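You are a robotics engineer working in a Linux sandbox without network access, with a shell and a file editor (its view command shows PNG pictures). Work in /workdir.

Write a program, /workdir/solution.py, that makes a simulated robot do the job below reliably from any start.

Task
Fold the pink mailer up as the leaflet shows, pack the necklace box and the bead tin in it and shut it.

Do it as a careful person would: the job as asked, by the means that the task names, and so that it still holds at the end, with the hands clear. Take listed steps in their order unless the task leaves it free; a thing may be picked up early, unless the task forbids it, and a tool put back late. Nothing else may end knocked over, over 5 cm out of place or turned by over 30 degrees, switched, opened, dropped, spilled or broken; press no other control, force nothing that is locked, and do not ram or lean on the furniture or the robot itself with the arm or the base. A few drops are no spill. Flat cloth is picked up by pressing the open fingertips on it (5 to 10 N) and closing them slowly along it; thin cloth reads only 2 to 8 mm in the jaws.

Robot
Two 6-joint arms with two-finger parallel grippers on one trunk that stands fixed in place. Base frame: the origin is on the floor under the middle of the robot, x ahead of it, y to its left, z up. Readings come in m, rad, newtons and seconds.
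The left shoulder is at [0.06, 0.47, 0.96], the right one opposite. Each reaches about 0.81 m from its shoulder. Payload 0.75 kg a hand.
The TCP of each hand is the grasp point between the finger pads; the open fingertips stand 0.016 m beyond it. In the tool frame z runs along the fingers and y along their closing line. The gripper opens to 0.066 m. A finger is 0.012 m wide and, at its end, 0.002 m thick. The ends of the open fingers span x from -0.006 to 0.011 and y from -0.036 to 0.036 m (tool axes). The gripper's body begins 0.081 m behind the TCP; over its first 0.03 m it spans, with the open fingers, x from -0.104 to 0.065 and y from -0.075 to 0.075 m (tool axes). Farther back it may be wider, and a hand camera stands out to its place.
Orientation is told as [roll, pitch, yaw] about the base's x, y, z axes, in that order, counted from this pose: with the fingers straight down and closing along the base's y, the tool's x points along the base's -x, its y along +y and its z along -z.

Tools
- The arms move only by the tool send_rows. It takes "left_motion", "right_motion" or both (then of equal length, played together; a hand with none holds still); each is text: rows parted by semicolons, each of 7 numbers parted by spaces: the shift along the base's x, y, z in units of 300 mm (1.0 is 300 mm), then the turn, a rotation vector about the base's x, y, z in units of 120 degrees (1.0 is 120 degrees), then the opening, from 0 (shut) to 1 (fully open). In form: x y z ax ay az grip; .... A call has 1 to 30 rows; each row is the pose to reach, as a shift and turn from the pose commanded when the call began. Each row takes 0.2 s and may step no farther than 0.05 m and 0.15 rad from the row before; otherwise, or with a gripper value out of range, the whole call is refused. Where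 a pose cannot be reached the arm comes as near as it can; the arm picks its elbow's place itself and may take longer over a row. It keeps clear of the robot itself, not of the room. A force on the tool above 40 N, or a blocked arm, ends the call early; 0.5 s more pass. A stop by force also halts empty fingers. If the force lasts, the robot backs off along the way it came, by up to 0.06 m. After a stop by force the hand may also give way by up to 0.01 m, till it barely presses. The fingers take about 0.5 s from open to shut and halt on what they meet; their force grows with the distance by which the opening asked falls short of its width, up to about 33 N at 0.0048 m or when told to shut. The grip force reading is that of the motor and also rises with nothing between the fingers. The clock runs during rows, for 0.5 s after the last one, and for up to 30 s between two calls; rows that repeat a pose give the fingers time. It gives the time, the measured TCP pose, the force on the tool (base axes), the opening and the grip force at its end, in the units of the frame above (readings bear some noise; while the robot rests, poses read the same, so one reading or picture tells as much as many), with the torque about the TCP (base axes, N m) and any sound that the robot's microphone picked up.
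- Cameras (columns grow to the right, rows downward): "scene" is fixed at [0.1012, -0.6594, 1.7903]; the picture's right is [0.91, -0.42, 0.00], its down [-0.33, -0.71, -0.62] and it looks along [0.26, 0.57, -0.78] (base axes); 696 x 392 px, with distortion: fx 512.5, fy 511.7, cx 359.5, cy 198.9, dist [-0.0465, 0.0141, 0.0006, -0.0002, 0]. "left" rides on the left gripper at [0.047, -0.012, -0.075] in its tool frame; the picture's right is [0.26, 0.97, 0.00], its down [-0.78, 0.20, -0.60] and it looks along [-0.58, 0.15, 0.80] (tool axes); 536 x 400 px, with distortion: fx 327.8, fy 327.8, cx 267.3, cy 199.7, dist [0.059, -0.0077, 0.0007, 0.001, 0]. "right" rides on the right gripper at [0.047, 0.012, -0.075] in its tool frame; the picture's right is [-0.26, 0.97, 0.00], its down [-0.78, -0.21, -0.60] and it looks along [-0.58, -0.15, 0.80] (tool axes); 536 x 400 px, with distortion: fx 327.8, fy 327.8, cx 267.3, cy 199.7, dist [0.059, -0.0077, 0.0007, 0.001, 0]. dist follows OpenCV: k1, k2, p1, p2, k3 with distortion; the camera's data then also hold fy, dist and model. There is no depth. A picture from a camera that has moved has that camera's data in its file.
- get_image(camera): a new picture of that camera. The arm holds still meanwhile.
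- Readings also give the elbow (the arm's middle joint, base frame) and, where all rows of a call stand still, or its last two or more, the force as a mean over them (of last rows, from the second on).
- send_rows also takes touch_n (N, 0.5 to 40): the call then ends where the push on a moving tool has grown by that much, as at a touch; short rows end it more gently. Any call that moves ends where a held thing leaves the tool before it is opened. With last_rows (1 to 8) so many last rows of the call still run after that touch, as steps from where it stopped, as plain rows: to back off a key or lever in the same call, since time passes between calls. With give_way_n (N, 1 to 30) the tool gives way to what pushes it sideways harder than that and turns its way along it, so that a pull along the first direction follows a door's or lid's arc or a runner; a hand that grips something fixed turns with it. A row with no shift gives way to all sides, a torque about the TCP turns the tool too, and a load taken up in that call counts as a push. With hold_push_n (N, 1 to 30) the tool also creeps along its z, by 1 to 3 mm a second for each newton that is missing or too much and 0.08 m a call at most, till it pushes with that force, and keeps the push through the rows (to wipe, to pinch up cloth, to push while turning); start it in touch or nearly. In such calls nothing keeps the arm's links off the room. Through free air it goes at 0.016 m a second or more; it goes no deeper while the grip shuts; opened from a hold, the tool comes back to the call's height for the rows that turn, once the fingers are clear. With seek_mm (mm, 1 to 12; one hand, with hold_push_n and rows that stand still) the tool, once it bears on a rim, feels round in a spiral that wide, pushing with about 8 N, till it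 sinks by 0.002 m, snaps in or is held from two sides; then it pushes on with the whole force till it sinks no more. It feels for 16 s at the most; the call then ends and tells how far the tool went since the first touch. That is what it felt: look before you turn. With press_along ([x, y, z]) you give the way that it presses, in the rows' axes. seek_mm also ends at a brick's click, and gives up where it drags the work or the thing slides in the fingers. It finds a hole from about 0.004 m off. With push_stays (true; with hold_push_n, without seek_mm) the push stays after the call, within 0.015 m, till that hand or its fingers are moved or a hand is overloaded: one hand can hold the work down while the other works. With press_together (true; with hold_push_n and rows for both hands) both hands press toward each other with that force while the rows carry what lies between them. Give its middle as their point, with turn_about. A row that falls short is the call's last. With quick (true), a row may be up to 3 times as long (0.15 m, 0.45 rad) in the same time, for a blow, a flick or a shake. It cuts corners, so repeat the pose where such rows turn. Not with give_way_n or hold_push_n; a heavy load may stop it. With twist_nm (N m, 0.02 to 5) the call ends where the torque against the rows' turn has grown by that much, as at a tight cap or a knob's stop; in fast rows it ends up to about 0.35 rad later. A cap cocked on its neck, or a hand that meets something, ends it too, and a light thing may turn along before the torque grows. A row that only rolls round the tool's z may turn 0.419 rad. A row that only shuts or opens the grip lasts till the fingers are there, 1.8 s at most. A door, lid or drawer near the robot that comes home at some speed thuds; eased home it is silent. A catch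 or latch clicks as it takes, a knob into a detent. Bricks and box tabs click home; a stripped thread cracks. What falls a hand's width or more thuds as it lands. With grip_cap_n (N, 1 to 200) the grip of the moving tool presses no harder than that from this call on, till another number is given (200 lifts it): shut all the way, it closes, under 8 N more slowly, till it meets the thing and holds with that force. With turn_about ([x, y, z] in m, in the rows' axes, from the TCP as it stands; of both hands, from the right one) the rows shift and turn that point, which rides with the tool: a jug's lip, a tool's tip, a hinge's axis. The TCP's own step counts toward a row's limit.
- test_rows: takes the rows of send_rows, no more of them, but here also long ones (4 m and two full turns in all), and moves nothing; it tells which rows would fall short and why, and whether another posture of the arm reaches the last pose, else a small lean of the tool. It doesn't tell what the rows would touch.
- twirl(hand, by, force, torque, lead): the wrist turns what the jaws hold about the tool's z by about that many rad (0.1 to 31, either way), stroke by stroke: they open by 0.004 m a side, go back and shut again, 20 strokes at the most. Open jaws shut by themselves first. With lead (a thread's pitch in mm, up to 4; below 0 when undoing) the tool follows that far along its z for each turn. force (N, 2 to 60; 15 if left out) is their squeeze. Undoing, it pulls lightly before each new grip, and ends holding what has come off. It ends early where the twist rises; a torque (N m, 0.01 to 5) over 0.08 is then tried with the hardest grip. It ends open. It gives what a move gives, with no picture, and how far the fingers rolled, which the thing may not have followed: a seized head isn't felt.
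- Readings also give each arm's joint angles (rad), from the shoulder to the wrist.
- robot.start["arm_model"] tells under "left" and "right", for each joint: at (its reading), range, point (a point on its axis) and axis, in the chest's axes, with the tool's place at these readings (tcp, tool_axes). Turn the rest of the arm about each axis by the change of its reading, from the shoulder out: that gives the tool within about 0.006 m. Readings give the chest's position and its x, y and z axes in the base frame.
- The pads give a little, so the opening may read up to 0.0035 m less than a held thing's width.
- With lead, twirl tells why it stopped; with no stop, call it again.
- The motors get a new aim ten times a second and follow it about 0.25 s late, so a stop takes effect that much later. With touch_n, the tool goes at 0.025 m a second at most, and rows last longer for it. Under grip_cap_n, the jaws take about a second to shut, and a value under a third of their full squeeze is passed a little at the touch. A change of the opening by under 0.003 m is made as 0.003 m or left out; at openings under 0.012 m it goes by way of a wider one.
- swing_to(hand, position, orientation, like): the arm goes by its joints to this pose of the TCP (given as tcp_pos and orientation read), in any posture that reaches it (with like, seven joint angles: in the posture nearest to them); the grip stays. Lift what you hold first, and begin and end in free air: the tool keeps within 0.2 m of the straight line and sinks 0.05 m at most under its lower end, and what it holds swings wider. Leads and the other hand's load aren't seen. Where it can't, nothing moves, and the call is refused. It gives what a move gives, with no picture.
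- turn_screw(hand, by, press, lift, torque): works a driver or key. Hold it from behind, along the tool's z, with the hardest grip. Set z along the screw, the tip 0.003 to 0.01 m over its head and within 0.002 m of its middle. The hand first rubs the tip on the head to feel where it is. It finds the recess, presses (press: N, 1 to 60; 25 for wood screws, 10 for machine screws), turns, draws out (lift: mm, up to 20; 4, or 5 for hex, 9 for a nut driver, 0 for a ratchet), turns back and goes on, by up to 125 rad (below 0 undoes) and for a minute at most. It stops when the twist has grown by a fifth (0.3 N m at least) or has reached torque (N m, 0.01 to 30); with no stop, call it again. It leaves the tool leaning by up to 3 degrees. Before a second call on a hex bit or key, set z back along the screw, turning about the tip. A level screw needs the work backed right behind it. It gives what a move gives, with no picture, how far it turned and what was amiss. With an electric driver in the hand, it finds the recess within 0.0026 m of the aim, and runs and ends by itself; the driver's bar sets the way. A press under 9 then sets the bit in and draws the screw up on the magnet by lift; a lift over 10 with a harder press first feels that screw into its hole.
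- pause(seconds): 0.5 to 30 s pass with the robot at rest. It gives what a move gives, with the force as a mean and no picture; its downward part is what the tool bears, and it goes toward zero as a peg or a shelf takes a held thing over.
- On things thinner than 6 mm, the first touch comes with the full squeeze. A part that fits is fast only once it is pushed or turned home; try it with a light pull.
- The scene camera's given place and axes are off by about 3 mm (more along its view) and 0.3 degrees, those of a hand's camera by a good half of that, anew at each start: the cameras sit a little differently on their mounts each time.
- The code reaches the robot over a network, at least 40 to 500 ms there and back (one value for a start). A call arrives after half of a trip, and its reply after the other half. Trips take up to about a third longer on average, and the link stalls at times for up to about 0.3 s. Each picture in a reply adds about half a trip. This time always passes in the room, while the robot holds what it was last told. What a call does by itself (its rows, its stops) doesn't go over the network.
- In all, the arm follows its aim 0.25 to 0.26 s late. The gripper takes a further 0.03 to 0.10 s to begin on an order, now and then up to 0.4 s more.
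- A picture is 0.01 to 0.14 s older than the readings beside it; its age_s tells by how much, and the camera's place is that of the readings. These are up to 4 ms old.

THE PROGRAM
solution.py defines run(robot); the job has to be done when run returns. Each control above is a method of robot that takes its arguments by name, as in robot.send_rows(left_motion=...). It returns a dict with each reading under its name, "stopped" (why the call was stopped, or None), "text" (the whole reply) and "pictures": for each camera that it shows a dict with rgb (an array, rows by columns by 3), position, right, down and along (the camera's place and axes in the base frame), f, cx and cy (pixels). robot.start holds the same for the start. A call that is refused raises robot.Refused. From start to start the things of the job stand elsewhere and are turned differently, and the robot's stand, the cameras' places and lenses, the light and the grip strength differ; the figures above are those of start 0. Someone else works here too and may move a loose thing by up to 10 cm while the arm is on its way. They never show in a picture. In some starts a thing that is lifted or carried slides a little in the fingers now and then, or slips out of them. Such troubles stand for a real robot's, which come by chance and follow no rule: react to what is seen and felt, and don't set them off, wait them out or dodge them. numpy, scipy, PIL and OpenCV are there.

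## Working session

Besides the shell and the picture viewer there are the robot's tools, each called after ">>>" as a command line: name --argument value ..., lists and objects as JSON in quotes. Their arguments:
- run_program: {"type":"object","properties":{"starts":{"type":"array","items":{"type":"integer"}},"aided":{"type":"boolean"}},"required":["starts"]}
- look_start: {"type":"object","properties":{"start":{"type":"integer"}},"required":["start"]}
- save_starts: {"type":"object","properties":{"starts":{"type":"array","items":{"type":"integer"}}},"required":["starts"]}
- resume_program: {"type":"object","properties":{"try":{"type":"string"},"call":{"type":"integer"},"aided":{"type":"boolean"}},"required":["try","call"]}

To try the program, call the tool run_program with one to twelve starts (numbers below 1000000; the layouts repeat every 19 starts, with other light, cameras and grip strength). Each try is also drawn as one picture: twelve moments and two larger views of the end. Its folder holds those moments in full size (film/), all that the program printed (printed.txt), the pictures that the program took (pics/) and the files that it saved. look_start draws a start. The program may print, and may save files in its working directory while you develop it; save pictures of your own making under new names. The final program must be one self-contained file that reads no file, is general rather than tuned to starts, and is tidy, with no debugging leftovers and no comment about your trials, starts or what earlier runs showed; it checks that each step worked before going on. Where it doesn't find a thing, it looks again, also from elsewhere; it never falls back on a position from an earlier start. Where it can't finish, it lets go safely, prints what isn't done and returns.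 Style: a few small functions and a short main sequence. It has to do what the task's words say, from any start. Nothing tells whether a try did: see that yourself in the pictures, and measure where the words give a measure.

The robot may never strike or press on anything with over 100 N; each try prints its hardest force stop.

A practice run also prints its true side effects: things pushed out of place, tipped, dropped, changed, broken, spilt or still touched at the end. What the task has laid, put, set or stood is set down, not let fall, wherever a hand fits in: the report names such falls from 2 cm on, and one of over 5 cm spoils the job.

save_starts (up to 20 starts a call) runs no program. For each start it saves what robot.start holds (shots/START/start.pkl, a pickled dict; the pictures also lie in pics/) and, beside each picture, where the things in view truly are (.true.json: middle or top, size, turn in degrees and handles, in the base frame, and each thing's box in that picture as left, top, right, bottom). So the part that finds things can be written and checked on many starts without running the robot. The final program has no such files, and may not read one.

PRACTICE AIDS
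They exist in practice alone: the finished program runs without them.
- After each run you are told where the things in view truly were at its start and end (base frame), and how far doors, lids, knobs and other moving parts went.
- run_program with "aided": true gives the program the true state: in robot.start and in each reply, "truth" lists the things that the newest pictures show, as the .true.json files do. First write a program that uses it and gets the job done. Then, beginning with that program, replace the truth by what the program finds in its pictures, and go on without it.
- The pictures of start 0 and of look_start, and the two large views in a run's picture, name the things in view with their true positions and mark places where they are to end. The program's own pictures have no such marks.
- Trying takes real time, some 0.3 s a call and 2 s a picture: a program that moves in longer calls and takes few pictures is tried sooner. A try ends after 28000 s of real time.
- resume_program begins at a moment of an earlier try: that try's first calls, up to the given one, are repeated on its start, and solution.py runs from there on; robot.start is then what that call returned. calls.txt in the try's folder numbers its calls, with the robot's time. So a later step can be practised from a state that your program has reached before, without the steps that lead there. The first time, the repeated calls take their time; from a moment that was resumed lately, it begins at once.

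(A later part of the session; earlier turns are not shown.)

>>> run_program --starts '[8,2,1,10,5]' --aided true

```text
start 8: the program ran to its end; ended at 975 s after 432 calls; force stops 8, the hardest at 48 N; side effects: order box right inner is still touched; picture: runs/062_start8/film.png
truly, at the start (base frame, m): pink mailer middle [0.336, 0.216, 0.741], turned -98.0 degrees; necklace box middle [0.394, -0.185, 0.758], turned -18.0 degrees; pink mailer inside top [0.34, 0.216, 0.743], turned -98.0 degrees; bead tin middle [0.355, -0.282, 0.757], turned 158.0 degrees; pink mailer left back ear middle [0.445, 0.324, 0.741], turned to 0.0 degrees (shut 90.0, open 0.0); pink mailer back wall middle [0.428, 0.203, 0.741], turned to -0.0 degrees (shut 90.0, open 0.0); pink mailer left outer wall middle [0.355, 0.345, 0.741], turned to 0.0 degrees (shut 90.0, open 0.0); pink mailer left lid wing middle [0.536, 0.298, 0.741], turned to 0.0 degrees (shut 90.0, open 0.0); pink mailer left wall top middle [0.36, 0.379, 0.741], turned to 0.0 degrees (shut 90.0, open 0.0); pink mailer lid middle [0.518, 0.189, 0.741], turned to -0.0 degrees (shut 90.0, open 0.0); pink mailer left inner wall middle [0.365, 0.413, 0.741], turned to 0.0 degrees (shut 90.0, open 0.0); pink mailer left front ear middle [0.263, 0.351, 0.741], turned to -0.0 degrees (shut 90.0, open 0.0); blue bead board middle [0.379, -0.223, 0.744], turned -22.0 degrees; pink mailer front wall middle [0.244, 0.23, 0.741], turned to 0.0 degrees (shut 90.0, open 0.0); pink mailer tuck flap middle [0.605, 0.176, 0.741], turned to -0.0 degrees (shut 90.0, open 0.0); pink mailer right back ear middle [0.409, 0.082, 0.741], turned to 0.0 degrees (shut 90.0, open 0.0)
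truly, at the end (base frame, m): pink mailer middle [0.394, 0.145, 0.742], turned -88.0 degrees; necklace box middle [0.394, -0.185, 0.758], turned -18.0 degrees; pink mailer inside top [0.398, 0.145, 0.743], turned -88.0 degrees; bead tin middle [0.355, -0.282, 0.757], turned 158.0 degrees; pink mailer right inner wall middle [0.399, -0.054, 0.742], turned to 0.1 degrees (shut 90.0, open 0.0); pink mailer right wall top middle [0.398, -0.02, 0.742], turned to 0.1 degrees (shut 90.0, open 0.0); pink mailer right outer wall middle [0.397, 0.015, 0.742], turned to -0.3 degrees (shut 90.0, open 0.0); pink mailer right front ear middle [0.326, 0.022, 0.772], turned to -17.3 degrees (shut 90.0, open 0.0); pink mailer right back ear middle [0.465, 0.025, 0.772], turned to -10.5 degrees (shut 90.0, open 0.0); blue bead board middle [0.379, -0.223, 0.744], turned -22.0 degrees; pink mailer right lid wing middle [0.466, 0.037, 0.865], turned to 0.5 degrees (shut 90.0, open 0.0); pink mailer front wall middle [0.331, 0.143, 0.773], turned to 87.3 degrees (shut 90.0, open 0.0); pink mailer back wall middle [0.457, 0.147, 0.773], turned to 86.4 degrees (shut 90.0, open 0.0); pink mailer tuck flap middle [0.469, 0.147, 0.952], turned to -0.0 degrees (shut 90.0, open 0.0); pink mailer lid middle [0.463, 0.147, 0.864], turned to -0.3 degrees (shut 90.0, open 0.0); pink mailer left inner wall middle [0.39, 0.264, 0.803], turned to 57.5 degrees (shut 90.0, open 0.0)
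truly, parts that move: pink mailer left back ear turns from 90 (shut) to 0 (open) degrees: 0 at the start, -52.5 to 151.6 on the way, 82.3 at the end; pink mailer back wall turns from 90 (shut) to 0 (open) degrees: -0 at the start, -0.1 to 146.1 on the way, 86.4 at the end; pink mailer left outer wall turns from 90 (shut) to 0 (open) degrees: 0 at the start, -1.6 to 90.4 on the way, 39.6 at the end; pink mailer left lid wing turns from 90 (shut) to 0 (open) degrees: 0 at the start, 0 to 0 on the way, 0 at the end; pink mailer left wall top turns from 90 (shut) to 0 (open) degrees: 0 at the start, -0.1 to 95.4 on the way, 54 at the end; pink mailer lid turns from 90 (shut) to 0 (open) degrees: -0 at the start, -0.3 to 0.1 on the way, -0.3 at the end; pink mailer left inner wall turns from 90 (shut) to 0 (open) degrees: 0 at the start, 0 to 110.8 on the way, 57.5 at the end; pink mailer left front ear turns from 90 (shut) to 0 (open) degrees: -0 at the start, -53.9 to 139 on the way, 82.7 at the end
FAIL the left side: the left wall is not rolled in #431 t972 real1183 fixes[359]

start 2: the program ran to its end; ended at 415 s after 213 calls; force stops 0; side effects: order box right inner is still touched; picture: runs/062_start2/film.png
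truly, at the start (base frame, m): pink mailer middle [0.378, 0.106, 0.741], turned -67.0 degrees; necklace box middle [0.356, -0.25, 0.758], turned -136.0 degrees; pink mailer inside top [0.382, 0.107, 0.743], turned -67.0 degrees; bead tin middle [0.289, -0.171, 0.757], turned 40.0 degrees; pink mailer front wall middle [0.293, 0.07, 0.741], turned to 0.0 degrees (shut 90.0, open 0.0); pink mailer left outer wall middle [0.328, 0.226, 0.741], turned to 0.0 degrees (shut 90.0, open 0.0); pink mailer left front ear middle [0.247, 0.184, 0.741], turned to -0.0 degrees (shut 90.0, open 0.0); pink mailer left wall top middle [0.315, 0.258, 0.741], turned to 0.0 degrees (shut 90.0, open 0.0); pink mailer back wall middle [0.464, 0.142, 0.741], turned to -0.0 degrees (shut 90.0, open 0.0); pink mailer left back ear middle [0.416, 0.254, 0.741], turned to 0.0 degrees (shut 90.0, open 0.0); pink mailer left inner wall middle [0.302, 0.29, 0.741], turned to 0.0 degrees (shut 90.0, open 0.0); blue bead board middle [0.331, -0.22, 0.744], turned -140.0 degrees; pink mailer right front ear middle [0.341, -0.042, 0.741], turned to -0.0 degrees (shut 90.0, open 0.0); pink mailer right outer wall middle [0.428, -0.014, 0.741], turned to 0.0 degrees (shut 90.0, open 0.0); pink mailer right inner wall middle [0.455, -0.078, 0.741], turned to 0.0 degrees (shut 90.0, open 0.0); pink mailer right wall top middle [0.442, -0.046, 0.741], turned to 0.0 degrees (shut 90.0, open 0.0)
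truly, at the end (base frame, m): pink mailer middle [0.336, 0.148, 0.742], turned -91.0 degrees; necklace box middle [0.356, -0.251, 0.758], turned -136.0 degrees; pink mailer inside top [0.34, 0.148, 0.743], turned -91.0 degrees; bead tin middle [0.29, -0.171, 0.757], turned 40.0 degrees; pink mailer right inner wall middle [0.333, -0.051, 0.741], turned to 0.1 degrees (shut 90.0, open 0.0); pink mailer right wall top middle [0.333, -0.017, 0.741], turned to -0.1 degrees (shut 90.0, open 0.0); pink mailer right outer wall middle [0.334, 0.018, 0.742], turned to 0.0 degrees (shut 90.0, open 0.0); pink mailer right back ear middle [0.426, 0.024, 0.742], turned to 0.2 degrees (shut 90.0, open 0.0); pink mailer right front ear middle [0.242, 0.027, 0.742], turned to 0.1 degrees (shut 90.0, open 0.0); pink mailer left inner wall middle [0.339, 0.347, 0.742], turned to 0.0 degrees (shut 90.0, open 0.0); blue bead board middle [0.331, -0.22, 0.744], turned -140.0 degrees; pink mailer left wall top middle [0.339, 0.312, 0.742], turned to -0.0 degrees (shut 90.0, open 0.0); pink mailer right lid wing middle [0.519, 0.034, 0.742], turned to 0.1 degrees (shut 90.0, open 0.0); pink mailer left outer wall middle [0.338, 0.278, 0.742], turned to 0.0 degrees (shut 90.0, open 0.0); pink mailer back wall middle [0.429, 0.146, 0.742], turned to 0.0 degrees (shut 90.0, open 0.0); pink mailer left front ear middle [0.246, 0.272, 0.742], turned to -0.0 degrees (shut 90.0, open 0.0)
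truly, parts that move: pink mailer front wall turns from 90 (shut) to 0 (open) degrees: 0 at the start, 0 to 0 on the way, 0 at the end; pink mailer left outer wall turns from 90 (shut) to 0 (open) degrees: 0 at the start, 0 to 0.1 on the way, 0 at the end; pink mailer left front ear turns from 90 (shut) to 0 (open) degrees: -0 at the start, -0 to -0 on the way, -0 at the end; pink mailer left wall top turns from 90 (shut) to 0 (open) degrees: 0 at the start, -0.1 to 0 on the way, -0 at the end; pink mailer back wall turns from 90 (shut) to 0 (open) degrees: -0 at the start, -0 to -0 on the way, 0 at the end; pink mailer left back ear turns from 90 (shut) to 0 (open) degrees: 0 at the start, 0 to 9.2 on the way, -0 at the end; pink mailer left inner wall turns from 90 (shut) to 0 (open) degrees: 0 at the start, 0 to 0.1 on the way, 0 at the end; pink mailer right front ear turns from 90 (shut) to 0 (open) degrees: -0 at the start, -0 to 0.1 on the way, 0.1 at the end
FAIL the back wall: the back wall's ear is not lifted #212 t414 real534 fixes[145]

start 1: the program ran to its end; ended at 857 s after 380 calls; force stops 0; side effects: order box right inner is still touched; picture: runs/062_start1/film.png
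truly, at the start (base frame, m): pink mailer middle [0.449, 0.229, 0.741], turned -57.0 degrees; necklace box middle [0.509, -0.102, 0.758], turned -93.0 degrees; pink mailer inside top [0.452, 0.231, 0.743], turned -57.0 degrees; bead tin middle [0.406, -0.091, 0.757], turned 83.0 degrees; pink mailer left back ear middle [0.459, 0.382, 0.741], turned to 0.0 degrees (shut 90.0, open 0.0); pink mailer left outer wall middle [0.378, 0.338, 0.741], turned to 0.0 degrees (shut 90.0, open 0.0); pink mailer left wall top middle [0.359, 0.367, 0.741], turned to 0.0 degrees (shut 90.0, open 0.0); pink mailer left inner wall middle [0.34, 0.396, 0.741], turned to 0.0 degrees (shut 90.0, open 0.0); pink mailer left lid wing middle [0.544, 0.423, 0.741], turned to 0.0 degrees (shut 90.0, open 0.0); pink mailer back wall middle [0.527, 0.28, 0.741], turned to -0.0 degrees (shut 90.0, open 0.0); blue bead board middle [0.469, -0.098, 0.744], turned -97.0 degrees; pink mailer lid middle [0.603, 0.33, 0.741], turned to -0.0 degrees (shut 90.0, open 0.0); pink mailer left front ear middle [0.305, 0.282, 0.741], turned to -0.0 degrees (shut 90.0, open 0.0); pink mailer front wall middle [0.371, 0.179, 0.741], turned to 0.0 degrees (shut 90.0, open 0.0); pink mailer right front ear middle [0.439, 0.077, 0.741], turned to -0.0 degrees (shut 90.0, open 0.0); pink mailer tuck flap middle [0.677, 0.378, 0.741], turned to -0.0 degrees (shut 90.0, open 0.0)
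truly, at the end (base frame, m): pink mailer middle [0.354, 0.223, 0.742], turned -81.0 degrees; necklace box middle [0.511, -0.103, 0.758], turned -94.0 degrees; pink mailer inside top [0.358, 0.224, 0.743], turned -81.0 degrees; bead tin middle [0.408, -0.09, 0.757], turned 82.0 degrees; pink mailer right inner wall middle [0.385, 0.027, 0.741], turned to 0.1 degrees (shut 90.0, open 0.0); pink mailer right wall top middle [0.38, 0.061, 0.741], turned to -0.1 degrees (shut 90.0, open 0.0); pink mailer right outer wall middle [0.374, 0.095, 0.742], turned to -0.1 degrees (shut 90.0, open 0.0); pink mailer right front ear middle [0.303, 0.093, 0.772], turned to -20.4 degrees (shut 90.0, open 0.0); pink mailer right back ear middle [0.444, 0.114, 0.77], turned to -9.9 degrees (shut 90.0, open 0.0); pink mailer left lid wing middle [0.464, 0.349, 0.832], turned to -33.4 degrees (shut 90.0, open 0.0); blue bead board middle [0.472, -0.098, 0.744], turned -98.0 degrees; pink mailer left front ear middle [0.306, 0.313, 0.772], turned to 88.4 degrees (shut 90.0, open 0.0); pink mailer left back ear middle [0.401, 0.355, 0.771], turned to 0.1 degrees (shut 90.0, open 0.0); pink mailer lid middle [0.472, 0.242, 0.842], turned to -40.3 degrees (shut 90.0, open 0.0); pink mailer right lid wing middle [0.489, 0.133, 0.843], turned to 1.1 degrees (shut 90.0, open 0.0); pink mailer left outer wall middle [0.334, 0.352, 0.742], turned to 0.3 degrees (shut 90.0, open 0.0)
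truly, parts that move: pink mailer left back ear turns from 90 (shut) to 0 (open) degrees: 0 at the start, -52.4 to 42.5 on the way, 0.1 at the end; pink mailer left outer wall turns from 90 (shut) to 0 (open) degrees: 0 at the start, -5.2 to 0.9 on the way, 0.3 at the end; pink mailer left wall top turns from 90 (shut) to 0 (open) degrees: 0 at the start, 0 to 1.2 on the way, 1.1 at the end; pink mailer left inner wall turns from 90 (shut) to 0 (open) degrees: 0 at the start, 0 to 0.9 on the way, 0.9 at the end; pink mailer left lid wing turns from 90 (shut) to 0 (open) degrees: 0 at the start, -70.2 to 0.1 on the way, -33.4 at the end; pink mailer back wall turns from 90 (shut) to 0 (open) degrees: -0 at the start, -0.6 to 147 on the way, 79.7 at the end; pink mailer lid turns from 90 (shut) to 0 (open) degrees: -0 at the start, -80.5 to 0.5 on the way, -40.3 at the end; pink mailer left front ear turns from 90 (shut) to 0 (open) degrees: -0 at the start, -52.4 to 148.6 on the way, 88.4 at the end
FAIL the left side: the mailer is not seen clearly #379 t840 real1036 fixes[]

start 10: the program ran to its end; ended at 1752 s after 721 calls; force stops 4, the hardest at 44 N; side effects: order box left side is still touched; order box left inner is still touched; picture: runs/062_start10/film.png
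truly, at the start (base frame, m): pink mailer middle [0.315, 0.112, 0.741], turned -89.0 degrees; necklace box middle [0.33, -0.316, 0.758], turned 129.0 degrees; pink mailer inside top [0.319, 0.112, 0.743], turned -89.0 degrees; bead tin middle [0.415, -0.257, 0.757], turned -55.0 degrees; pink mailer front wall middle [0.222, 0.11, 0.741], turned to 0.0 degrees (shut 90.0, open 0.0); pink mailer right outer wall middle [0.317, -0.018, 0.741], turned to 0.0 degrees (shut 90.0, open 0.0); pink mailer right front ear middle [0.226, -0.012, 0.741], turned to -0.0 degrees (shut 90.0, open 0.0); pink mailer right wall top middle [0.318, -0.052, 0.741], turned to 0.0 degrees (shut 90.0, open 0.0); pink mailer right inner wall middle [0.319, -0.087, 0.741], turned to 0.0 degrees (shut 90.0, open 0.0); pink mailer back wall middle [0.408, 0.114, 0.741], turned to -0.0 degrees (shut 90.0, open 0.0); pink mailer right back ear middle [0.409, -0.008, 0.741], turned to 0.0 degrees (shut 90.0, open 0.0); blue bead board middle [0.362, -0.294, 0.744], turned 125.0 degrees; pink mailer left front ear middle [0.22, 0.233, 0.741], turned to -0.0 degrees (shut 90.0, open 0.0); pink mailer left outer wall middle [0.312, 0.242, 0.741], turned to 0.0 degrees (shut 90.0, open 0.0); pink mailer left back ear middle [0.404, 0.237, 0.741], turned to 0.0 degrees (shut 90.0, open 0.0); pink mailer left wall top middle [0.311, 0.277, 0.741], turned to 0.0 degrees (shut 90.0, open 0.0)
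truly, at the end (base frame, m): pink mailer middle [0.303, 0.134, 0.741], turned -78.0 degrees; necklace box middle [0.33, -0.316, 0.758], turned 129.0 degrees; pink mailer inside top [0.307, 0.135, 0.743], turned -78.0 degrees; bead tin middle [0.415, -0.257, 0.757], turned -55.0 degrees; pink mailer left outer wall middle [0.283, 0.23, 0.773], turned to 89.8 degrees (shut 90.0, open 0.0); pink mailer left inner wall middle [0.284, 0.224, 0.773], turned to 89.8 degrees (shut 90.0, open 0.0); pink mailer left wall top middle [0.283, 0.227, 0.804], turned to 90.7 degrees (shut 90.0, open 0.0); pink mailer left front ear middle [0.25, 0.22, 0.772], turned to 89.6 degrees (shut 90.0, open 0.0); pink mailer left back ear middle [0.317, 0.234, 0.772], turned to 89.6 degrees (shut 90.0, open 0.0); pink mailer front wall middle [0.243, 0.121, 0.773], turned to 90.0 degrees (shut 90.0, open 0.0); pink mailer left lid wing middle [0.343, 0.255, 0.865], turned to 1.1 degrees (shut 90.0, open 0.0); pink mailer back wall middle [0.364, 0.147, 0.773], turned to 88.8 degrees (shut 90.0, open 0.0); pink mailer lid middle [0.366, 0.148, 0.864], turned to -0.4 degrees (shut 90.0, open 0.0); pink mailer tuck flap middle [0.369, 0.148, 0.952], turned to -0.0 degrees (shut 90.0, open 0.0); pink mailer right lid wing middle [0.39, 0.04, 0.865], turned to -0.8 degrees (shut 90.0, open 0.0); pink mailer right back ear middle [0.357, 0.05, 0.772], turned to 93.8 degrees (shut 90.0, open 0.0)
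truly, parts that move: pink mailer front wall turns from 90 (shut) to 0 (open) degrees: 0 at the start, -0.7 to 150.6 on the way, 90 at the end; pink mailer right outer wall turns from 90 (shut) to 0 (open) degrees: 0 at the start, -5.1 to 90.4 on the way, 37.1 at the end; pink mailer right front ear turns from 90 (shut) to 0 (open) degrees: -0 at the start, -37.6 to 148.1 on the way, 86.4 at the end; pink mailer right wall top turns from 90 (shut) to 0 (open) degrees: 0 at the start, -0.2 to 99.4 on the way, 55.6 at the end; pink mailer right inner wall turns from 90 (shut) to 0 (open) degrees: 0 at the start, -1.6 to 87.1 on the way, 48.1 at the end; pink mailer back wall turns from 90 (shut) to 0 (open) degrees: -0 at the start, -0.1 to 144.6 on the way, 88.8 at the end; pink mailer right back ear turns from 90 (shut) to 0 (open) degrees: 0 at the start, -19.7 to 156.9 on the way, 93.8 at the end; pink mailer left front ear turns from 90 (shut) to 0 (open) degrees: -0 at the start, -51.8 to 162.7 on the way, 89.6 at the end
FAIL the right side: the mailer is not seen clearly #720 t1743 real2584 fixes[406, 611, 665]

start 5: the program ran to its end; ended at 1496 s after 718 calls; force stops 0; side effects: order box right side is still touched; order box right inner is still touched; picture: runs/062_start5/film.png
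truly, at the start (base frame, m): pink mailer middle [0.392, 0.225, 0.741], turned -60.0 degrees; necklace box middle [0.436, -0.261, 0.758], turned -157.0 degrees; pink mailer inside top [0.395, 0.227, 0.743], turned -60.0 degrees; bead tin middle [0.401, -0.162, 0.757], turned 19.0 degrees; pink mailer back wall middle [0.472, 0.271, 0.741], turned to -0.0 degrees (shut 90.0, open 0.0); pink mailer left back ear middle [0.41, 0.377, 0.741], turned to 0.0 degrees (shut 90.0, open 0.0); pink mailer left outer wall middle [0.327, 0.338, 0.741], turned to 0.0 degrees (shut 90.0, open 0.0); pink mailer lid middle [0.552, 0.317, 0.741], turned to -0.0 degrees (shut 90.0, open 0.0); pink mailer left lid wing middle [0.497, 0.413, 0.741], turned to 0.0 degrees (shut 90.0, open 0.0); pink mailer left wall top middle [0.309, 0.368, 0.741], turned to 0.0 degrees (shut 90.0, open 0.0); pink mailer right front ear middle [0.373, 0.073, 0.741], turned to -0.0 degrees (shut 90.0, open 0.0); pink mailer right back ear middle [0.532, 0.165, 0.741], turned to 0.0 degrees (shut 90.0, open 0.0); pink mailer front wall middle [0.311, 0.179, 0.741], turned to 0.0 degrees (shut 90.0, open 0.0); pink mailer right outer wall middle [0.456, 0.112, 0.741], turned to 0.0 degrees (shut 90.0, open 0.0); blue bead board middle [0.423, -0.223, 0.744], turned -161.0 degrees; pink mailer left inner wall middle [0.292, 0.398, 0.741], turned to 0.0 degrees (shut 90.0, open 0.0)
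truly, at the end (base frame, m): pink mailer middle [0.319, 0.083, 0.741], turned -69.0 degrees; necklace box middle [0.338, 0.06, 0.753], turned -69.0 degrees; pink mailer inside top [0.323, 0.085, 0.743], turned -69.0 degrees; bead tin middle [0.316, 0.125, 0.752], turned 65.0 degrees; pink mailer right wall top middle [0.353, -0.006, 0.805], turned to 85.5 degrees (shut 90.0, open 0.0); pink mailer right inner wall middle [0.352, -0.003, 0.774], turned to 94.9 degrees (shut 90.0, open 0.0); pink mailer right outer wall middle [0.355, -0.009, 0.773], turned to 89.6 degrees (shut 90.0, open 0.0); pink mailer right lid wing middle [0.419, 0.003, 0.865], turned to -0.3 degrees (shut 90.0, open 0.0); pink mailer front wall middle [0.262, 0.061, 0.773], turned to 89.7 degrees (shut 90.0, open 0.0); pink mailer back wall middle [0.377, 0.105, 0.773], turned to 89.4 degrees (shut 90.0, open 0.0); pink mailer lid middle [0.379, 0.106, 0.864], turned to -1.3 degrees (shut 90.0, open 0.0); pink mailer tuck flap middle [0.355, 0.097, 0.928], turned to 84.5 degrees (shut 90.0, open 0.0); pink mailer left inner wall middle [0.286, 0.169, 0.774], turned to 89.5 degrees (shut 90.0, open 0.0); pink mailer left wall top middle [0.285, 0.172, 0.805], turned to 89.9 degrees (shut 90.0, open 0.0); pink mailer left outer wall middle [0.284, 0.175, 0.773], turned to 89.6 degrees (shut 90.0, open 0.0); pink mailer left lid wing middle [0.343, 0.211, 0.865], turned to -10.5 degrees (shut 90.0, open 0.0)
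truly, parts that move: pink mailer back wall turns from 90 (shut) to 0 (open) degrees: -0 at the start, -0.4 to 144.8 on the way, 89.4 at the end; pink mailer left back ear turns from 90 (shut) to 0 (open) degrees: 0 at the start, -51.2 to 149 on the way, 89.5 at the end; pink mailer left outer wall turns from 90 (shut) to 0 (open) degrees: 0 at the start, -2.4 to 90.4 on the way, 89.6 at the end; pink mailer lid turns from 90 (shut) to 0 (open) degrees: -0 at the start, -4.3 to 0.2 on the way, -1.3 at the end; pink mailer left lid wing turns from 90 (shut) to 0 (open) degrees: 0 at the start, -23.2 to 0.1 on the way, -10.5 at the end; pink mailer left wall top turns from 90 (shut) to 0 (open) degrees: 0 at the start, 0 to 97.9 on the way, 89.9 at the end; pink mailer right front ear turns from 90 (shut) to 0 (open) degrees: -0 at the start, -43.8 to 147.1 on the way, 89.5 at the end; pink mailer right back ear turns from 90 (shut) to 0 (open) degrees: 0 at the start, -20.2 to 158.3 on the way, 89.5 at the end
FAIL the flap and the wings: the mailer is not seen clearly #717 t1478 real2125 fixes[]
```

```bash
cd /workdir && cat > sm.sh <<'EOF'
# sm.sh run [from-call]: compact trace
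grep -v "touch \|^== stage 0" /workdir/runs/$1*/dev.txt | awk -v n=${2:-0} '{ if (match($0,/#[0-9]+/)) c=substr($0,RSTART+1,RLENGTH-1)+0; if (c>=n) print }' | sed 's/stopped in row \([0-9]*\) (\([a-z]*\) hand): the force on the tool passed its limit at/\2 stop r\1/; s/(the readings are from.*//; s/  */ /g; s/\[ /[/g; s/ t[0-9]* / /' | cut -c1-${3:-170}
EOF
sh sm.sh 062_start5; sh sm.sh 062_start2
```

```text
 calib #3 True M[392. 225. 30.] e[4.4 5.2 -1.4]
 calib #46 True M[392. 225. 30.] e[1.3 1.3 -0.4]
 spot #51 board True [423. -223. 740.] [-1. 2. 0.] 2
 spot #54 board True [423. -223. 740.] [-1. 2. 0.] 2
== stage 1 the back wall #54 real88
drag #54 (320, 130, 0)
 see #64 l1 M344,105,18 plan[-22. 46. -18.] e[1.4 1.6 -0.2] AGAIN
 see #69 l2 M344,105,18 e[1.3 1.4 -0.3] 
 see #80 l1 M315,178,12 plan[6. 11. -12.] e[2.4 1.5 -0. ] AGAIN
 see #83 l2 M315,178,12 e[2.3 1.6 0. ] 
 see #95 l1 M331,132,6 plan[-9. 9. -6.] e[1.1 1.7 -0.3] 
 see #109 l1 M321,117,4 plan[-2. 7. -4.] e[1.1 1.4 -0.3] 
hold_flat #109 25
 see #121 l1 M322,119,4 e[0.4 0.6 -0.4] 
raise_end_wall #121 1
pry #121 left left_back_ear (80, 152)
 see #139 l1 M323,118,4 e[0.6 1.2 -1. ] Lbe:15(15) 
 see #172 l2 M321,120,4 e[0.9 1.1 -0.6] back:85(86) Lbe:3(3) Rbe:-9(-10) 
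== stage 2 the front wall #174 real379
drag #174 (410, 130, -3)
 see #187 l1 M398,154,0 plan[9. 8. -3.] e[1.9 -0.4 -0.7] 
hold_flat #187 -25
 see #197 l1 M400,156,0 e[1.2 -0.1 -0.6] 
raise_end_wall #197 -1
pry #197 left left_front_ear (-80, 152)
 see #213 l1 M400,154,0 e[0.5 0.6 -0.2] Lfe:22(20) 
 see #243 l2 M396,155,0 plan[4. -0. -0.] e[1.6 1.2 0.4] front:91(90) Lfe:3(4) Rfe:-23(-22) 
== stage 3 the left side #243 real547
fold_ear #243 -1 1
 see #256 l2 M399,155,0 e[1.5 -0.6 -0.2] front:80(80) Lfe:83(82) 
fold_ear #256 1 1
 see #274 l2 M398,155,0 e[2.3 -0.5 -0.3] back:79?(67) Lbe:89(90) 
square_wall #274 1
 see #287 l2 M398,155,0 e[2.4 0. -0.5] back:85(86) Lbe:89?(86) 
square_wall #287 -1
 see #304 l2 M399,155,0 e[1.4 -0.9 -0.5] front:89(89) Lfe:83(84) 
raise_side #304 1
pry #304 left left_inner (0, 229)
 see #322 l1 M400,154,0 e[0.5 0.4 -0.5] Lo:0(1) Lt:9(3) Li:1(5) 
pry #322 left left_inner (0, 229)
 see #339 l1 M400,154,0 e[1. 0. -0.2] Lo:0(1) Lt:9(3) Li:1(6) 
 see #356 l1 M401,154,-1 e[0.6 -0.5 0.4] Lo:26(28) Lt:10(4) Li:1(7) 
raise_side #356 1
 see #373 l1 M400,154,-1 e[0.9 -0.4 0.3] Lo:30(32) Lt:10(5) Li:1(2) 
roll_in #373 1
 !! 383 ['heard: click, click']
 see #393 l2 M402,154,-1 e[1.3 -0.2 -0.1] Lo:90(90) Lt:80(92) Li:99(87) 
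press_top #393 1 18
pinch_wall #403 1 18
== stage 4 the right side #415 real1042
carry #415 [300. 130. 12.]
 see #429 r2 M297,130,13 e[0.7 0.4 -0.4] 
fold_ear #429 -1 -1
sweep_ear #429 -1 -1
 see #444 r1 M298,130,13 e[1.6 2.1 -0.4] front:88(89) Rfe:3(5) 
 see #460 r2 M297,130,13 e[1.8 3.3 -0.6] front:90(90) Rfe:88(87) 
fold_ear #460 1 -1
sweep_ear #460 1 -1
 see #476 r1 M295,129,11 plan[4. 4. 1.] e[3.8 4.3 1.4] back:88(87) Rbe:12(10) AGAIN
 see #479 r2 M295,129,11 plan[4. 4. 1.] e[3.8 4.3 1.4] back:88(87) Rbe:12(10) AGAIN
 see #484 r3 M295,129,11 plan[4. 4. 1.] e[2.3 3.7 -0.1] back:88(88) Rbe:12(13) 
 see #502 r2 M296,130,12 e[2.2 2.8 -0.6] back:88(88) Rbe:95(94) 
raise_side #502 -1
pry #502 right right_inner (0, -229)
 see #518 r1 M297,131,12 e[0.1 2.4 0.1] Ro:-0(1) Rt:10(-1) Ri:-2(9) 
pry #518 right right_inner (0, -229)
 see #531 r1 M297,131,12 e[0.4 2.4 0.3] Ro:1(2) Rt:12(1) Ri:0(12) 
 see #551 r1 M298,129,12 plan[-1. 4. 0.] e[1.3 2.8 0.1] Ro:1?(33) Rt:14(5) Ri:1(5) 
roll_in #551 -1
 !! 563 ['heard: click, click']
 see #575 r2 M299,132,13 e[0.3 -0.2 -0.9] Ro:90(90) Rt:81(90) Ri:98(90) AGAIN
 see #578 r3 M299,132,13 e[1.4 3.6 -0.2] Ro:90(90) Rt:81(79) Ri:98(89) 
press_top #578 -1 18
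== stage 5 packing #590 real1647
carry #590 [320. 85. 22.]
 see #608 r2 M318,80,22 plan[2. 5. 0.] e[2. 5. 0.] AGAIN
 see #611 r3 M318,80,22 plan[2. 5. 0.] e[0.5 3.6 -0.8] 
 spot #614 necklace box False [436. -261. 748.]
 spot #616 necklace box True [436. -261. 748.] [0. 1. 0.] 1
pack_once #616 necklace box
 spot #618 necklace box True [436. -261. 748.] [-2. 4. 0.] 1
 spot #641 necklace box True [336. 60. 743.] [2.7 4.4 -0.2] 3
 spot #643 bead tin True [402. -148. 748.] [2. 2. 0.] 67
pack_once #643 bead tin
 spot #647 bead tin True [402. -148. 748.] [1. 2. 0.] 67
 spot #665 bead tin True [316. 121. 743.] [0.9 4. -0.2] 25
== stage 6 the flap and the wings #665 real1767
pinch_wall #665 -1 42
 see #678 l2 M319,84,21 e[-0.5 -0.4 0.2] lid:0(2) flap:0(2) Lw:0(0) AGAIN
 see #680 l3 M319,84,21 e[1.7 -0.8 0.1] lid:0(2) flap:0(1) Lw:0(1) 
fold_flap #680 t1366
swing_by_grip #680 left flap 145
 see #700 l2 M320,84,21 e[0.7 -0.8 0.1] lid:-1(2) flap:84(88) Lw:-10(-12) AGAIN
 see #705 l3 M319,84,21 e[1.7 -0.8 0.1] lid:-1(2) flap:84(88) Lw:-10(-12) AGAIN
 see #710 l3 M319,83,21 e[1.7 0.2 0.1] front:90(91) back:89(87) lid:-1(2) flap:84(88) Lfe:90(84) Lbe:90?(89) Lo:90?(90) Lt:90(94) Li:89(86) Lw:-10(-12) Rfe:90(85) Rbe:90(
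 see #713 l3 M319,83,21 e[1.7 0.2 0.1] front:90(91) back:89(87) lid:-1(2) flap:84(88) Lfe:90(84) Lbe:90?(89) Lo:90?(90) Lt:90(94) Li:90(86) Lw:-10?(-12) Rfe:90(85) Rbe:90
 see #717 l3 M319,83,21 e[1.7 0.2 0.1] front:90(91) back:89(87) lid:-1(2) flap:84(88) Lfe:90(84) Lbe:90?(89) Lo:90?(90) Lt:90(94) Li:90(86) Lw:-10?(-12) Rfe:90(85) Rbe:90
== end FAIL the flap and the wings: the mailer is not seen clearly #717 real2125
 peek end #718 M[319. 83. 21.] tilt0 front:90 back:89 flap:84 Lfe:90 Lbe:90? Lo:90? Lt:90 Li:90 Lw:-10? Rfe:90 Rbe:90? Ro:90 Rt:86 Ri:95
 calib #3 True M[378. 106. 23.] e[-5.1 -4.6 -0.9]
 calib #52 True M[378. 106. 23.] e[0.3 0.7 0.4]
 spot #55 board True [331. -220. 740.] [1. 5. 0.] 2
 spot #57 board True [331. -220. 740.] [1. 2. 0.] 2
== stage 1 the back wall #57 real90
drag #57 (320, 130, 0)
 see #67 l1 M314,168,12 plan[2. 14. -12.] e[0.2 1.1 1. ] AGAIN
 see #70 l2 M314,168,12 e[0.1 1. 1. ] 
 see #82 l1 M316,133,6 plan[2. 13. -6.] e[-1.3 0.3 0.3] 
 see #95 l1 M327,149,1 plan[-5. 4. -1.] e[-0.5 0.1 1. ] 
hold_flat #95 25
 see #104 l1 M328,151,1 e[-1. -0. 1.] 
raise_end_wall #104 1
pry #104 left left_back_ear (80, 152)
 see #124 l1 M329,149,1 e[0.6 0.1 0.7] Lbe:-0(0) AGAIN
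 see #127 l2 M329,149,1 e[-0.1 0.2 0.6] Lbe:-0(-0) 
pry #127 left left_back_ear (80, 152)
 see #145 l1 M331,149,0 e[-0.4 -0.6 1. ] Lbe:-0(8)* 
pry #145 left left_back_ear (80, 152)
 see #167 l1 M333,148,0 e[-0.8 -0.3 0.7] Lbe:0(0) AGAIN
 see #170 l2 M333,148,0 e[-1.4 -0.1 0.6] Lbe:0(-0) 
pry #170 left left_back_ear (80, 152)
 see #186 l1 M335,148,-1 e[1.8 1. 1.2] Lbe:-0(0) AGAIN
 see #189 l2 M335,148,-1 e[0.6 0.8 1.1] Lbe:-0(0) 
pry #189 left left_back_ear (80, 152)
 see #208 l1 M336,148,-1 e[1.4 0.4 0.8] Lbe:-0(0) AGAIN
 see #212 l2 M336,148,-1 e[1. 0.7 0.9] Lbe:-0(0) 
== end FAIL the back wall: the back wall's ear is not lifted #212 real534
 peek end #213 M[336. 148. -1.] tilt0 
```

```bash
cd /workdir && sh sm.sh 062_start8 180; echo; sh sm.sh 062_start10 280 150; echo; sh sm.sh 062_start1 225 200
```

```text
 see #209 l2 M406,146,-2 e[-2.1 2. 0.8] front:90(89) Lfe:4(3) Rfe:-18(-17) 
== stage 3 the left side #209 real538
fold_ear #209 -1 1
 see #228 l2 M406,145,-2 e[-2.8 2.4 0.7] front:79(79) Lfe:82(83) 
fold_ear #228 1 1
 see #247 l2 M406,145,-2 e[-2.2 2. 0.7] back:68(68) Lbe:90(92) 
square_wall #247 1
 see #265 l2 M406,145,-1 e[-2.3 1.1 -0.1] back:83(83) Lbe:90?(91) 
 see #285 l2 M407,145,-2 e[-2.2 0.7 0.5] back:86(87) Lbe:90?(90) 
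square_wall #285 -1
 see #303 l2 M408,145,-2 e[-2. 0.2 0.1] front:89(89) Lfe:82(82) 
raise_side #303 1
pry #303 left left_inner (0, 229)
 see #317 l1 M410,144,-2 plan[-4. 1. 0.] e[-3.6 1.1 0. ] Lo:0(1) Lt:10(5) Li:1(6) 
 see #337 l1 M411,144,-3 plan[-5. 1. 1.] e[-3.6 2.6 0.6] Lo:0?(29) Lt:11(4) Li:1(8) 
roll_in #337 1
 see #359 l2 M412,144,-3 plan[-5. 3. 1.] e[-2.1 1.9 0.2] Lo:90(89) Lt:70(94)* Li:60(91)* 
roll_in #359 1
 !! 367 ['left stop r8 40 N 
 !! 369 ['left stop r12 40 N 
 !! 375 ['left stop r1 46 N 
 !! 378 ['left stop r8 48 N 
 see #391 l2 M407,144,-2 e[-2.9 1.9 0.4] Lo:42(41) Lt:54(65) Li:60(50) AGAIN
 see #396 l3 M407,144,-2 e[-2.9 1.8 0.5] Lo:42(41) Lt:54(66) Li:60(49) 
roll_in #396 1
 !! 402 ['left stop r10 40 N 
 !! 404 ['left stop r11 40 N 
 !! 410 ['left stop r1 48 N 
 !! 413 ['left stop r7 42 N 
 see #426 l2 M393,145,2 plan[11. 1. -3.] e[-3. 1.5 -0.1] Lo:40(39) Lt:54(59) Li:58(53) AGAIN
 see #431 l3 M393,145,2 e[-2.8 1.3 0. ] Lo:40(39) Lt:54(61) Li:58(51) 
== end FAIL the left side: the left wall is not rolled in #431 real1183
 peek end #432 M[394. 145. 2.] tilt0 front:87 back:86 Lfe:83? Lbe:90? Lo:40? Lt:54? Li:58 Rfe:-17 Rbe:-10

 see #296 l2 M434,129,-9 e[-2.3 -3.7 -0.3] back:85(86) Lbe:89?(87) 
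square_wall #296 -1
 see #314 l2 M435,129,-9 e[-2.7 -3.1 -0.3] front:90(91) Lfe:90(92) 
raise_side #314 1
pry #314 left left_inner (0, 229)
 see #330 l1 M435,129,-10 e[-1.3 -3.7 0.8] Lo:0(1) Lt:4(0) Li:0(5) 
pry #330 left left_inner (0, 229)
 see #346 l1 M435,128,-10 e[-1.1 -2.2 0.9] Lo:0(1) Lt:8(4) Li:1(5) 
pry #346 left left_inner (0, 229)
 see #363 l1 M436,128,-10 e[-2.8 -3.9 0.7] Lo:0(2) Lt:8(3) Li:1(6) 
 see #380 l1 M436,128,-10 e[-4.1 -3.4 0.7] Lo:36(36) Lt:9(7) Li:1(4) 
roll_in #380 1
 !! 396 ['heard: click, click']
 see #406 l2 M437,128,-10 plan[-5. -3. 1.] e[-3.3 -3.2 0.1] Lo:90(90) Lt:80(96)* Li:99(83)* 
press_top #406 1 18
pinch_wall #418 1 18
== stage 4 the right side #428 real1276
carry #428 [300. 130. 12.]
 see #445 r2 M300,129,11 e[-1.2 -4.4 -0.4] 
fold_ear #445 -1 -1
sweep_ear #445 -1 -1
 see #457 r1 M301,130,12 plan[-2. -5. -1.] e[-2.7 -1.1 -0.5] front:90(90) Rfe:8(10) 
 see #477 r2 M301,130,12 e[-2.7 -1.1 -0.5] front:90(90) Rfe:88(86) AGAIN
 see #482 r3 M301,130,12 e[-1.1 0.9 -0.7] front:90(89) Rfe:88(87) 
fold_ear #482 1 -1
sweep_ear #482 1 -1
 see #498 r1 M299,130,11 e[0.9 0.9 0.3] back:88(87) Rbe:11(10) AGAIN
 see #500 r2 M299,130,11 e[-0.8 1.1 -0.9] back:88(89) Rbe:11(11) 
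 see #522 r2 M300,130,11 e[-2.2 -1.2 0.6] back:88(87) Rbe:94(94) 
raise_side #522 -1
pry #522 right right_inner (0, -229)
 see #538 r1 M300,131,12 e[-3.9 0.2 -0.5] Ro:-0(1) Rt:6(-1) Ri:0?(5) 
pry #538 right right_inner (0, -229)
 see #556 r1 M301,132,12 plan[-5. -1. -0.] e[-4.5 -0.5 -0.3] Ro:-0?(2) Rt:10(3) Ri:-0(5) 
 see #573 r1 M301,131,12 plan[-5. 1. -0.] e[-0.9 0.2 -0.8] Ro:-0?(33) Rt:12(3) Ri:1(3) 
roll_in #573 -1
 !! 583 ['stopped in row 1 (right hand): the held thing left the tool; the commanded pose is now the measured one']
 see #599 r2 M302,132,12 e[-1.9 -0.8 -0.8] Ro:-0?(90) Rt:56(90)* Ri:48(90)* AGAIN
 see #605 r3 M302,132,12 e[-3.3 1.6 -0.9] Ro:-0?(50) Rt:56(61) Ri:48(41) AGAIN
 see #611 r3 M302,132,12 e[-4. 0.9 -0.9] front:90(92) back:89(86) lid:-0(3) flap:-0?(1) Lfe:90(89) Lbe:90(90) Lo:90(89) Lt:91(62)* Li:90(89) Lw:1(2) R
roll_in #611 -1
 !! 620 ['right stop r5 40 N 
 !! 628 ['right stop r5 44 N 
 see #642 r2 M301,133,11 e[-3. -0.1 0.1] Ro:-0?(90) Rt:56(90)* Ri:48(90)* AGAIN
 see #648 r3 M302,133,12 plan[-4. -0. -1.] e[-4. -0.1 -0.9] Ro:-0?(90) Rt:56(90)* Ri:48(90)* AGAIN
 see #654 r3 M302,133,12 plan[-4. -0. -1.] e[-4.2 0.8 -0.6] front:90(91) back:89(85) lid:-0(4) flap:-0(1) Lfe:90(91) Lbe:90(90) Lo:90(92) Lt:91(90) Li
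 see #660 r3 M302,133,12 plan[-4. 1. -1.] e[-3.4 1.4 -0.8] front:90(91) back:89(85) lid:-0(4) flap:-0(1) Lfe:90(91) Lbe:90(90) Lo:90(91) Lt:91(90) Li:
 see #665 r3 M302,133,12 e[-3.6 -0. -0.5] front:90(91) back:89(84) lid:-0(4) flap:-0(4) Lfe:90(91) Lbe:90(90) Lo:90(91) Lt:91(91) Li:90(66)* Lw:1(3) R
roll_in #665 -1
 !! 674 ['right stop r5 40 N 
 !! 682 ['right stop r3 40 N 
 see #696 r2 M303,135,12 plan[-5. -2. -1.] e[-4.6 -2. -0.5] Ro:-0?(90) Rt:56(90)* Ri:48(90)* AGAIN
 see #702 r3 M303,135,12 plan[-5. -2. -1.] e[-4.6 -2. -0.5] Ro:-0?(90) Rt:56(90)* Ri:48(90)* AGAIN
 see #708 r3 M303,134,12 plan[-5. -1. -1.] e[-4.6 -1. -0.5] front:90(91) back:89(84) lid:-0(4) flap:-0(4) Lfe:90(91) Lbe:90(90) Lo:90(91) Lt:91(91) Li
 see #714 r3 M303,134,12 plan[-5. -1. -1.] e[-4.6 -1. -0.5] front:90(91) back:89(84) lid:-0(4) flap:-0(4) Lfe:90(91) Lbe:90(90) Lo:90(91) Lt:91(91) Li
 see #720 r3 M303,134,12 plan[-5. -1. -1.] e[-0.5 1.6 -0.2] front:90(88) back:89(89) lid:-0(-0) flap:-0(2) Lfe:90(91) Lbe:90(90) Lo:90(91) Lt:91(89) L
== end FAIL the right side: the mailer is not seen clearly #720 real2584
 peek end #721 M[303. 134. 12.] tilt0 front:90 back:89 Lfe:90 Lbe:90 Lo:90 Lt:91 Li:90 Rfe:86? Rbe:94 Rt:56? Ri:48?

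/workdir/runs/062_start1/dev.txt: see #237 l1 M407,231,-4 plan[-1. 7. 1.] e[-0.1 4.3 0.3] 
/workdir/runs/062_start1/dev.txt:hold_flat #237 -25
/workdir/runs/062_start1/dev.txt: see #251 l1 M404,229,-4 plan[3. 6. 0.] e[0.9 4.8 0.6] 
/workdir/runs/062_start1/dev.txt:raise_end_wall #251 -1
/workdir/runs/062_start1/dev.txt:pry #251 left left_front_ear (-80, 152)
/workdir/runs/062_start1/dev.txt: see #268 l1 M405,227,-4 plan[-0. 7. 1.] e[-2.1 4. 0.9] Lfe:22(20) 
/workdir/runs/062_start1/dev.txt: see #297 l2 M404,229,-4 e[0.8 4.1 0.5] front:90(89) Lfe:3(4) Rfe:-20(-21) 
/workdir/runs/062_start1/dev.txt:== stage 3 the left side #297 real660
/workdir/runs/062_start1/dev.txt:fold_ear #297 -1 1
/workdir/runs/062_start1/dev.txt: see #316 l2 M433,223,-12 plan[-28. 10. 9.] e[1.2 5.1 0.6] front:90(90) Lfe:16(16) AGAIN
/workdir/runs/062_start1/dev.txt: see #319 l3 M433,223,-12 plan[1. 5. 1.] e[1.2 5.1 0.8] front:90(90) Lfe:16(16) 
/workdir/runs/062_start1/dev.txt: see #334 l2 M433,223,-12 plan[1. 5. 1.] e[0.9 4.7 0.8] front:76(75) Lfe:89(90) 
/workdir/runs/062_start1/dev.txt:fold_ear #334 1 1
/workdir/runs/062_start1/dev.txt: see #357 l2 M354,223,9 plan[80. 5. -20.] e[79.9 4.7 -20.2]* front:90(75)* back:80(78) lid:-40(0)* Lbe:3?(86) Lw:-33(-3)* AGAIN
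/workdir/runs/062_start1/dev.txt: see #363 l3 M354,223,9 plan[80. 5. -20.] e[79.9 4.7 -20.2]* front:90(75)* back:80(78) lid:-40(0)* Lbe:3?(86) Lw:-33(-3)* AGAIN
/workdir/runs/062_start1/dev.txt: see #369 l3 M354,223,9 plan[80. 5. -20.] e[79.9 4.7 -20.2]* front:90(75)* back:80(78) lid:-40(0)* flap:0(1) Lfe:88(90) Lbe:0(86)* Lo:0?(-0) Lt:1?(2) Li:1?(0) Lw:-33(-
/workdir/runs/062_start1/dev.txt: see #375 l3 M354,223,9 plan[80. 5. -20.] e[79.9 4.7 -20.2]* front:90(75)* back:80(78) lid:-40(0)* flap:0(1) Lfe:88?(90) Lbe:0(86)* Lo:0?(-0) Lt:1?(2) Li:1?(0) Lw:-33(
/workdir/runs/062_start1/dev.txt: see #379 l3 M354,223,9 plan[80. 5. -20.] e[79.9 4.7 -20.2]* front:90(75)* back:80(78) lid:-40(0)* flap:0(1) Lfe:88(90) Lbe:0(86)* Lo:0(-0) Lt:1?(2) Li:1?(0) Lw:-33(-3
/workdir/runs/062_start1/dev.txt:== end FAIL the left side: the mailer is not seen clearly #379 real1036
/workdir/runs/062_start1/dev.txt: peek end #380 M[354. 223. 9.] tilt0 front:90? back:80? lid:-40 Lfe:88 Lw:-33 Rfe:-20 Rbe:-10
/workdir/runs/062_start10/dev.txt: see #243 l2 M437,129,-10 plan[-2. -4. 0.] e[-1.9 -2.6 0.1] front:79?(74) Lfe:98(100) 
/workdir/runs/062_start10/dev.txt:fold_ear #243 1 1
/workdir/runs/062_start10/dev.txt: see #261 l2 M437,129,-10 e[-3.3 -3.2 0. ] back:78?(68) Lbe:89(91) 
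/workdir/runs/062_start10/dev.txt:square_wall #261 1
/workdir/runs/062_start10/dev.txt: see #279 l2 M435,129,-10 e[-3.5 -2.7 0.6] back:78(78) Lbe:89?(87) 
/workdir/runs/062_start10/dev.txt: see #296 l2 M434,129,-9 e[-2.3 -3.7 -0.3] back:85(86) Lbe:89?(87) 
/workdir/runs/062_start10/dev.txt:square_wall #296 -1
/workdir/runs/062_start10/dev.txt: see #314 l2 M435,129,-9 e[-2.7 -3.1 -0.3] front:90(91) Lfe:90(92) 
/workdir/runs/062_start10/dev.txt:raise_side #314 1
/workdir/runs/062_start10/dev.txt:pry #314 left left_inner (0, 229)
/workdir/runs/062_start10/dev.txt: see #330 l1 M435,129,-10 e[-1.3 -3.7 0.8] Lo:0(1) Lt:4(0) Li:0(5) 
/workdir/runs/062_start10/dev.txt:pry #330 left left_inner (0, 229)
/workdir/runs/062_start10/dev.txt: see #346 l1 M435,128,-10 e[-1.1 -2.2 0.9] Lo:0(1) Lt:8(4) Li:1(5) 
/workdir/runs/062_start10/dev.txt:pry #346 left left_inner (0, 229)
/workdir/runs/062_start10/dev.txt: see #363 l1 M436,128,-10 e[-2.8 -3.9 0.7] Lo:0(2) Lt:8(3) Li:1(6) 
/workdir/runs/062_start10/dev.txt: see #380 l1 M436,128,-10 e[-4.1 -3.4 0.7] Lo:36(36) Lt:9(7) Li:1(4) 
/workdir/runs/062_start10/dev.txt:roll_in #380 1
/workdir/runs/062_start10/dev.txt: !! 396 ['heard: click, click']
/workdir/runs/062_start10/dev.txt: see #406 l2 M437,128,-10 plan[-5. -3. 1.] e[-3.3 -3.2 0.1] Lo:90(90) Lt:80(96)* Li:99(83)* 
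/workdir/runs/062_start10/dev.txt:press_top #406 1 18
/workdir/runs/062_start10/dev.txt:pinch_wall #418 1 18
/workdir/runs/062_start10/dev.txt:== stage 4 the right side #428 real1276
/workdir/runs/062_start10/dev.txt:carry #428 [300. 130. 12.]
/workdir/runs/062_start10/dev.txt: see #445 r2 M300,129,11 e[-1.2 -4.4 -0.4] 
/workdir/runs/062_start10/dev.txt:fold_ear #445 -1 -1
/workdir/runs/062_start10/dev.txt:sweep_ear #445 -1 -1
/workdir/runs/062_start10/dev.txt: see #457 r1 M301,130,12 plan[-2. -5. -1.] e[-2.7 -1.1 -0.5] front:90(90) Rfe:8(10) 
/workdir/runs/062_start10/dev.txt: see #477 r2 M301,130,12 e[-2.7 -1.1 -0.5] front:90(90) Rfe:88(86) AGAIN
/workdir/runs/062_start10/dev.txt: see #482 r3 M301,130,12 e[-1.1 0.9 -0.7] front:90(89) Rfe:88(87) 
/workdir/runs/062_start10/dev.txt:fold_ear #482 1 -1
/workdir/runs/062_start10/dev.txt:sweep_ear #482 1 -1
/workdir/runs/062_start10/dev.txt: see #498 r1 M299,130,11 e[0.9 0.9 0.3] back:88(87) Rbe:11(10) AGAIN
/workdir/runs/062_start10/dev.txt: see #500 r2 M299,130,11 e[-0.8 1.1 -0.9] back:88(89) Rbe:11(11) 
/workdir/runs/062_start10/dev.txt: see #522 r2 M300,130,11 e[-2.2 -1.2 0.6] back:88(87) Rbe:94(94) 
/workdir/runs/062_start10/dev.txt:raise_side #522 -1
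/workdir/runs/062_start10/dev.txt:pry #522 right right_inner (0, -229)
/workdir/runs/062_start10/dev.txt: see #538 r1 M300,131,12 e[-3.9 0.2 -0.5] Ro:-0(1) Rt:6(-1) Ri:0?(5) 
/workdir/runs/062_start10/dev.txt:pry #538 right right_inner (0, -229)
/workdir/runs/062_start10/dev.txt: see #556 r1 M301,132,12 plan[-5. -1. -0.] e[-4.5 -0.5 -0.3] Ro:-0?(2) Rt:10(3) Ri:-0(5) 
/workdir/runs/062_start10/dev.txt: see #573 r1 M301,131,12 plan[-5. 1. -0.] e[-0.9 0.2 -0.8] Ro:-0?(33) Rt:12(3) Ri:1(3) 
/workdir/runs/062_start10/dev.txt:roll_in #573 -1
/workdir/runs/062_start10/dev.txt: !! 583 ['stopped in row 1 (right hand): the held thing left the tool; the commanded pose is now the measured one']
/workdir/runs/062_start10/dev.txt: see #599 r2 M302,132,12 e[-1.9 -0.8 -0.8] Ro:-0?(90) Rt:56(90)* Ri:48(90)* AGAIN
/workdir/runs/062_start10/dev.txt: see #605 r3 M302,132,12 e[-3.3 1.6 -0.9] Ro:-0?(50) Rt:56(61) Ri:48(41) AGAIN
/workdir/runs/062_start10/dev.txt: see #611 r3 M302,132,12 e[-4. 0.9 -0.9] front:90(92) back:89(86) lid:-0(3) flap:-0?(1) Lfe:90(89) Lbe:90(90) Lo:90(89) Lt:91(62)* Li:90(89) Lw:1(2) Rfe:88(89) Rbe:89
/workdir/runs/062_start10/dev.txt:roll_in #611 -1
/workdir/runs/062_start10/dev.txt: !! 620 ['right stop r5 40 N 
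/workdir/runs/062_start10/dev.txt: !! 628 ['right stop r5 44 N 
/workdir/runs/062_start10/dev.txt: see #642 r2 M301,133,11 e[-3. -0.1 0.1] Ro:-0?(90) Rt:56(90)* Ri:48(90)* AGAIN
/workdir/runs/062_start10/dev.txt: see #648 r3 M302,133,12 plan[-4. -0. -1.] e[-4. -0.1 -0.9] Ro:-0?(90) Rt:56(90)* Ri:48(90)* AGAIN
/workdir/runs/062_start10/dev.txt: see #654 r3 M302,133,12 plan[-4. -0. -1.] e[-4.2 0.8 -0.6] front:90(91) back:89(85) lid:-0(4) flap:-0(1) Lfe:90(91) Lbe:90(90) Lo:90(92) Lt:91(90) Li:90(69)* Lw:1(0)
/workdir/runs/062_start10/dev.txt: see #660 r3 M302,133,12 plan[-4. 1. -1.] e[-3.4 1.4 -0.8] front:90(91) back:89(85) lid:-0(4) flap:-0(1) Lfe:90(91) Lbe:90(90) Lo:90(91) Lt:91(90) Li:90(65)* Lw:1(2) 
/workdir/runs/062_start10/dev.txt: see #665 r3 M302,133,12 e[-3.6 -0. -0.5] front:90(91) back:89(84) lid:-0(4) flap:-0(4) Lfe:90(91) Lbe:90(90) Lo:90(91) Lt:91(91) Li:90(66)* Lw:1(3) Rfe:86(99)* Rbe:9
/workdir/runs/062_start10/dev.txt:roll_in #665 -1
/workdir/runs/062_start10/dev.txt: !! 674 ['right stop r5 40 N 
/workdir/runs/062_start10/dev.txt: !! 682 ['right stop r3 40 N 
/workdir/runs/062_start10/dev.txt: see #696 r2 M303,135,12 plan[-5. -2. -1.] e[-4.6 -2. -0.5] Ro:-0?(90) Rt:56(90)* Ri:48(90)* AGAIN
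/workdir/runs/062_start10/dev.txt: see #702 r3 M303,135,12 plan[-5. -2. -1.] e[-4.6 -2. -0.5] Ro:-0?(90) Rt:56(90)* Ri:48(90)* AGAIN
/workdir/runs/062_start10/dev.txt: see #708 r3 M303,134,12 plan[-5. -1. -1.] e[-4.6 -1. -0.5] front:90(91) back:89(84) lid:-0(4) flap:-0(4) Lfe:90(91) Lbe:90(90) Lo:90(91) Lt:91(91) Li:90(90) Lw:1(3) 
/workdir/runs/062_start10/dev.txt: see #714 r3 M303,134,12 plan[-5. -1. -1.] e[-4.6 -1. -0.5] front:90(91) back:89(84) lid:-0(4) flap:-0(4) Lfe:90(91) Lbe:90(90) Lo:90(91) Lt:91(91) Li:90(90) Lw:1(3) 
/workdir/runs/062_start10/dev.txt: see #720 r3 M303,134,12 plan[-5. -1. -1.] e[-0.5 1.6 -0.2] front:90(88) back:89(89) lid:-0(-0) flap:-0(2) Lfe:90(91) Lbe:90(90) Lo:90(91) Lt:91(89) Li:90(76) Lw:1(1)
/workdir/runs/062_start10/dev.txt:== end FAIL the right side: the mailer is not seen clearly #720 real2584
/workdir/runs/062_start10/dev.txt: peek end #721 M[303. 134. 12.] tilt0 front:90 back:89 Lfe:90 Lbe:90 Lo:90 Lt:91 Li:90 Rfe:86? Rbe:94 Rt:56? Ri:48?
```

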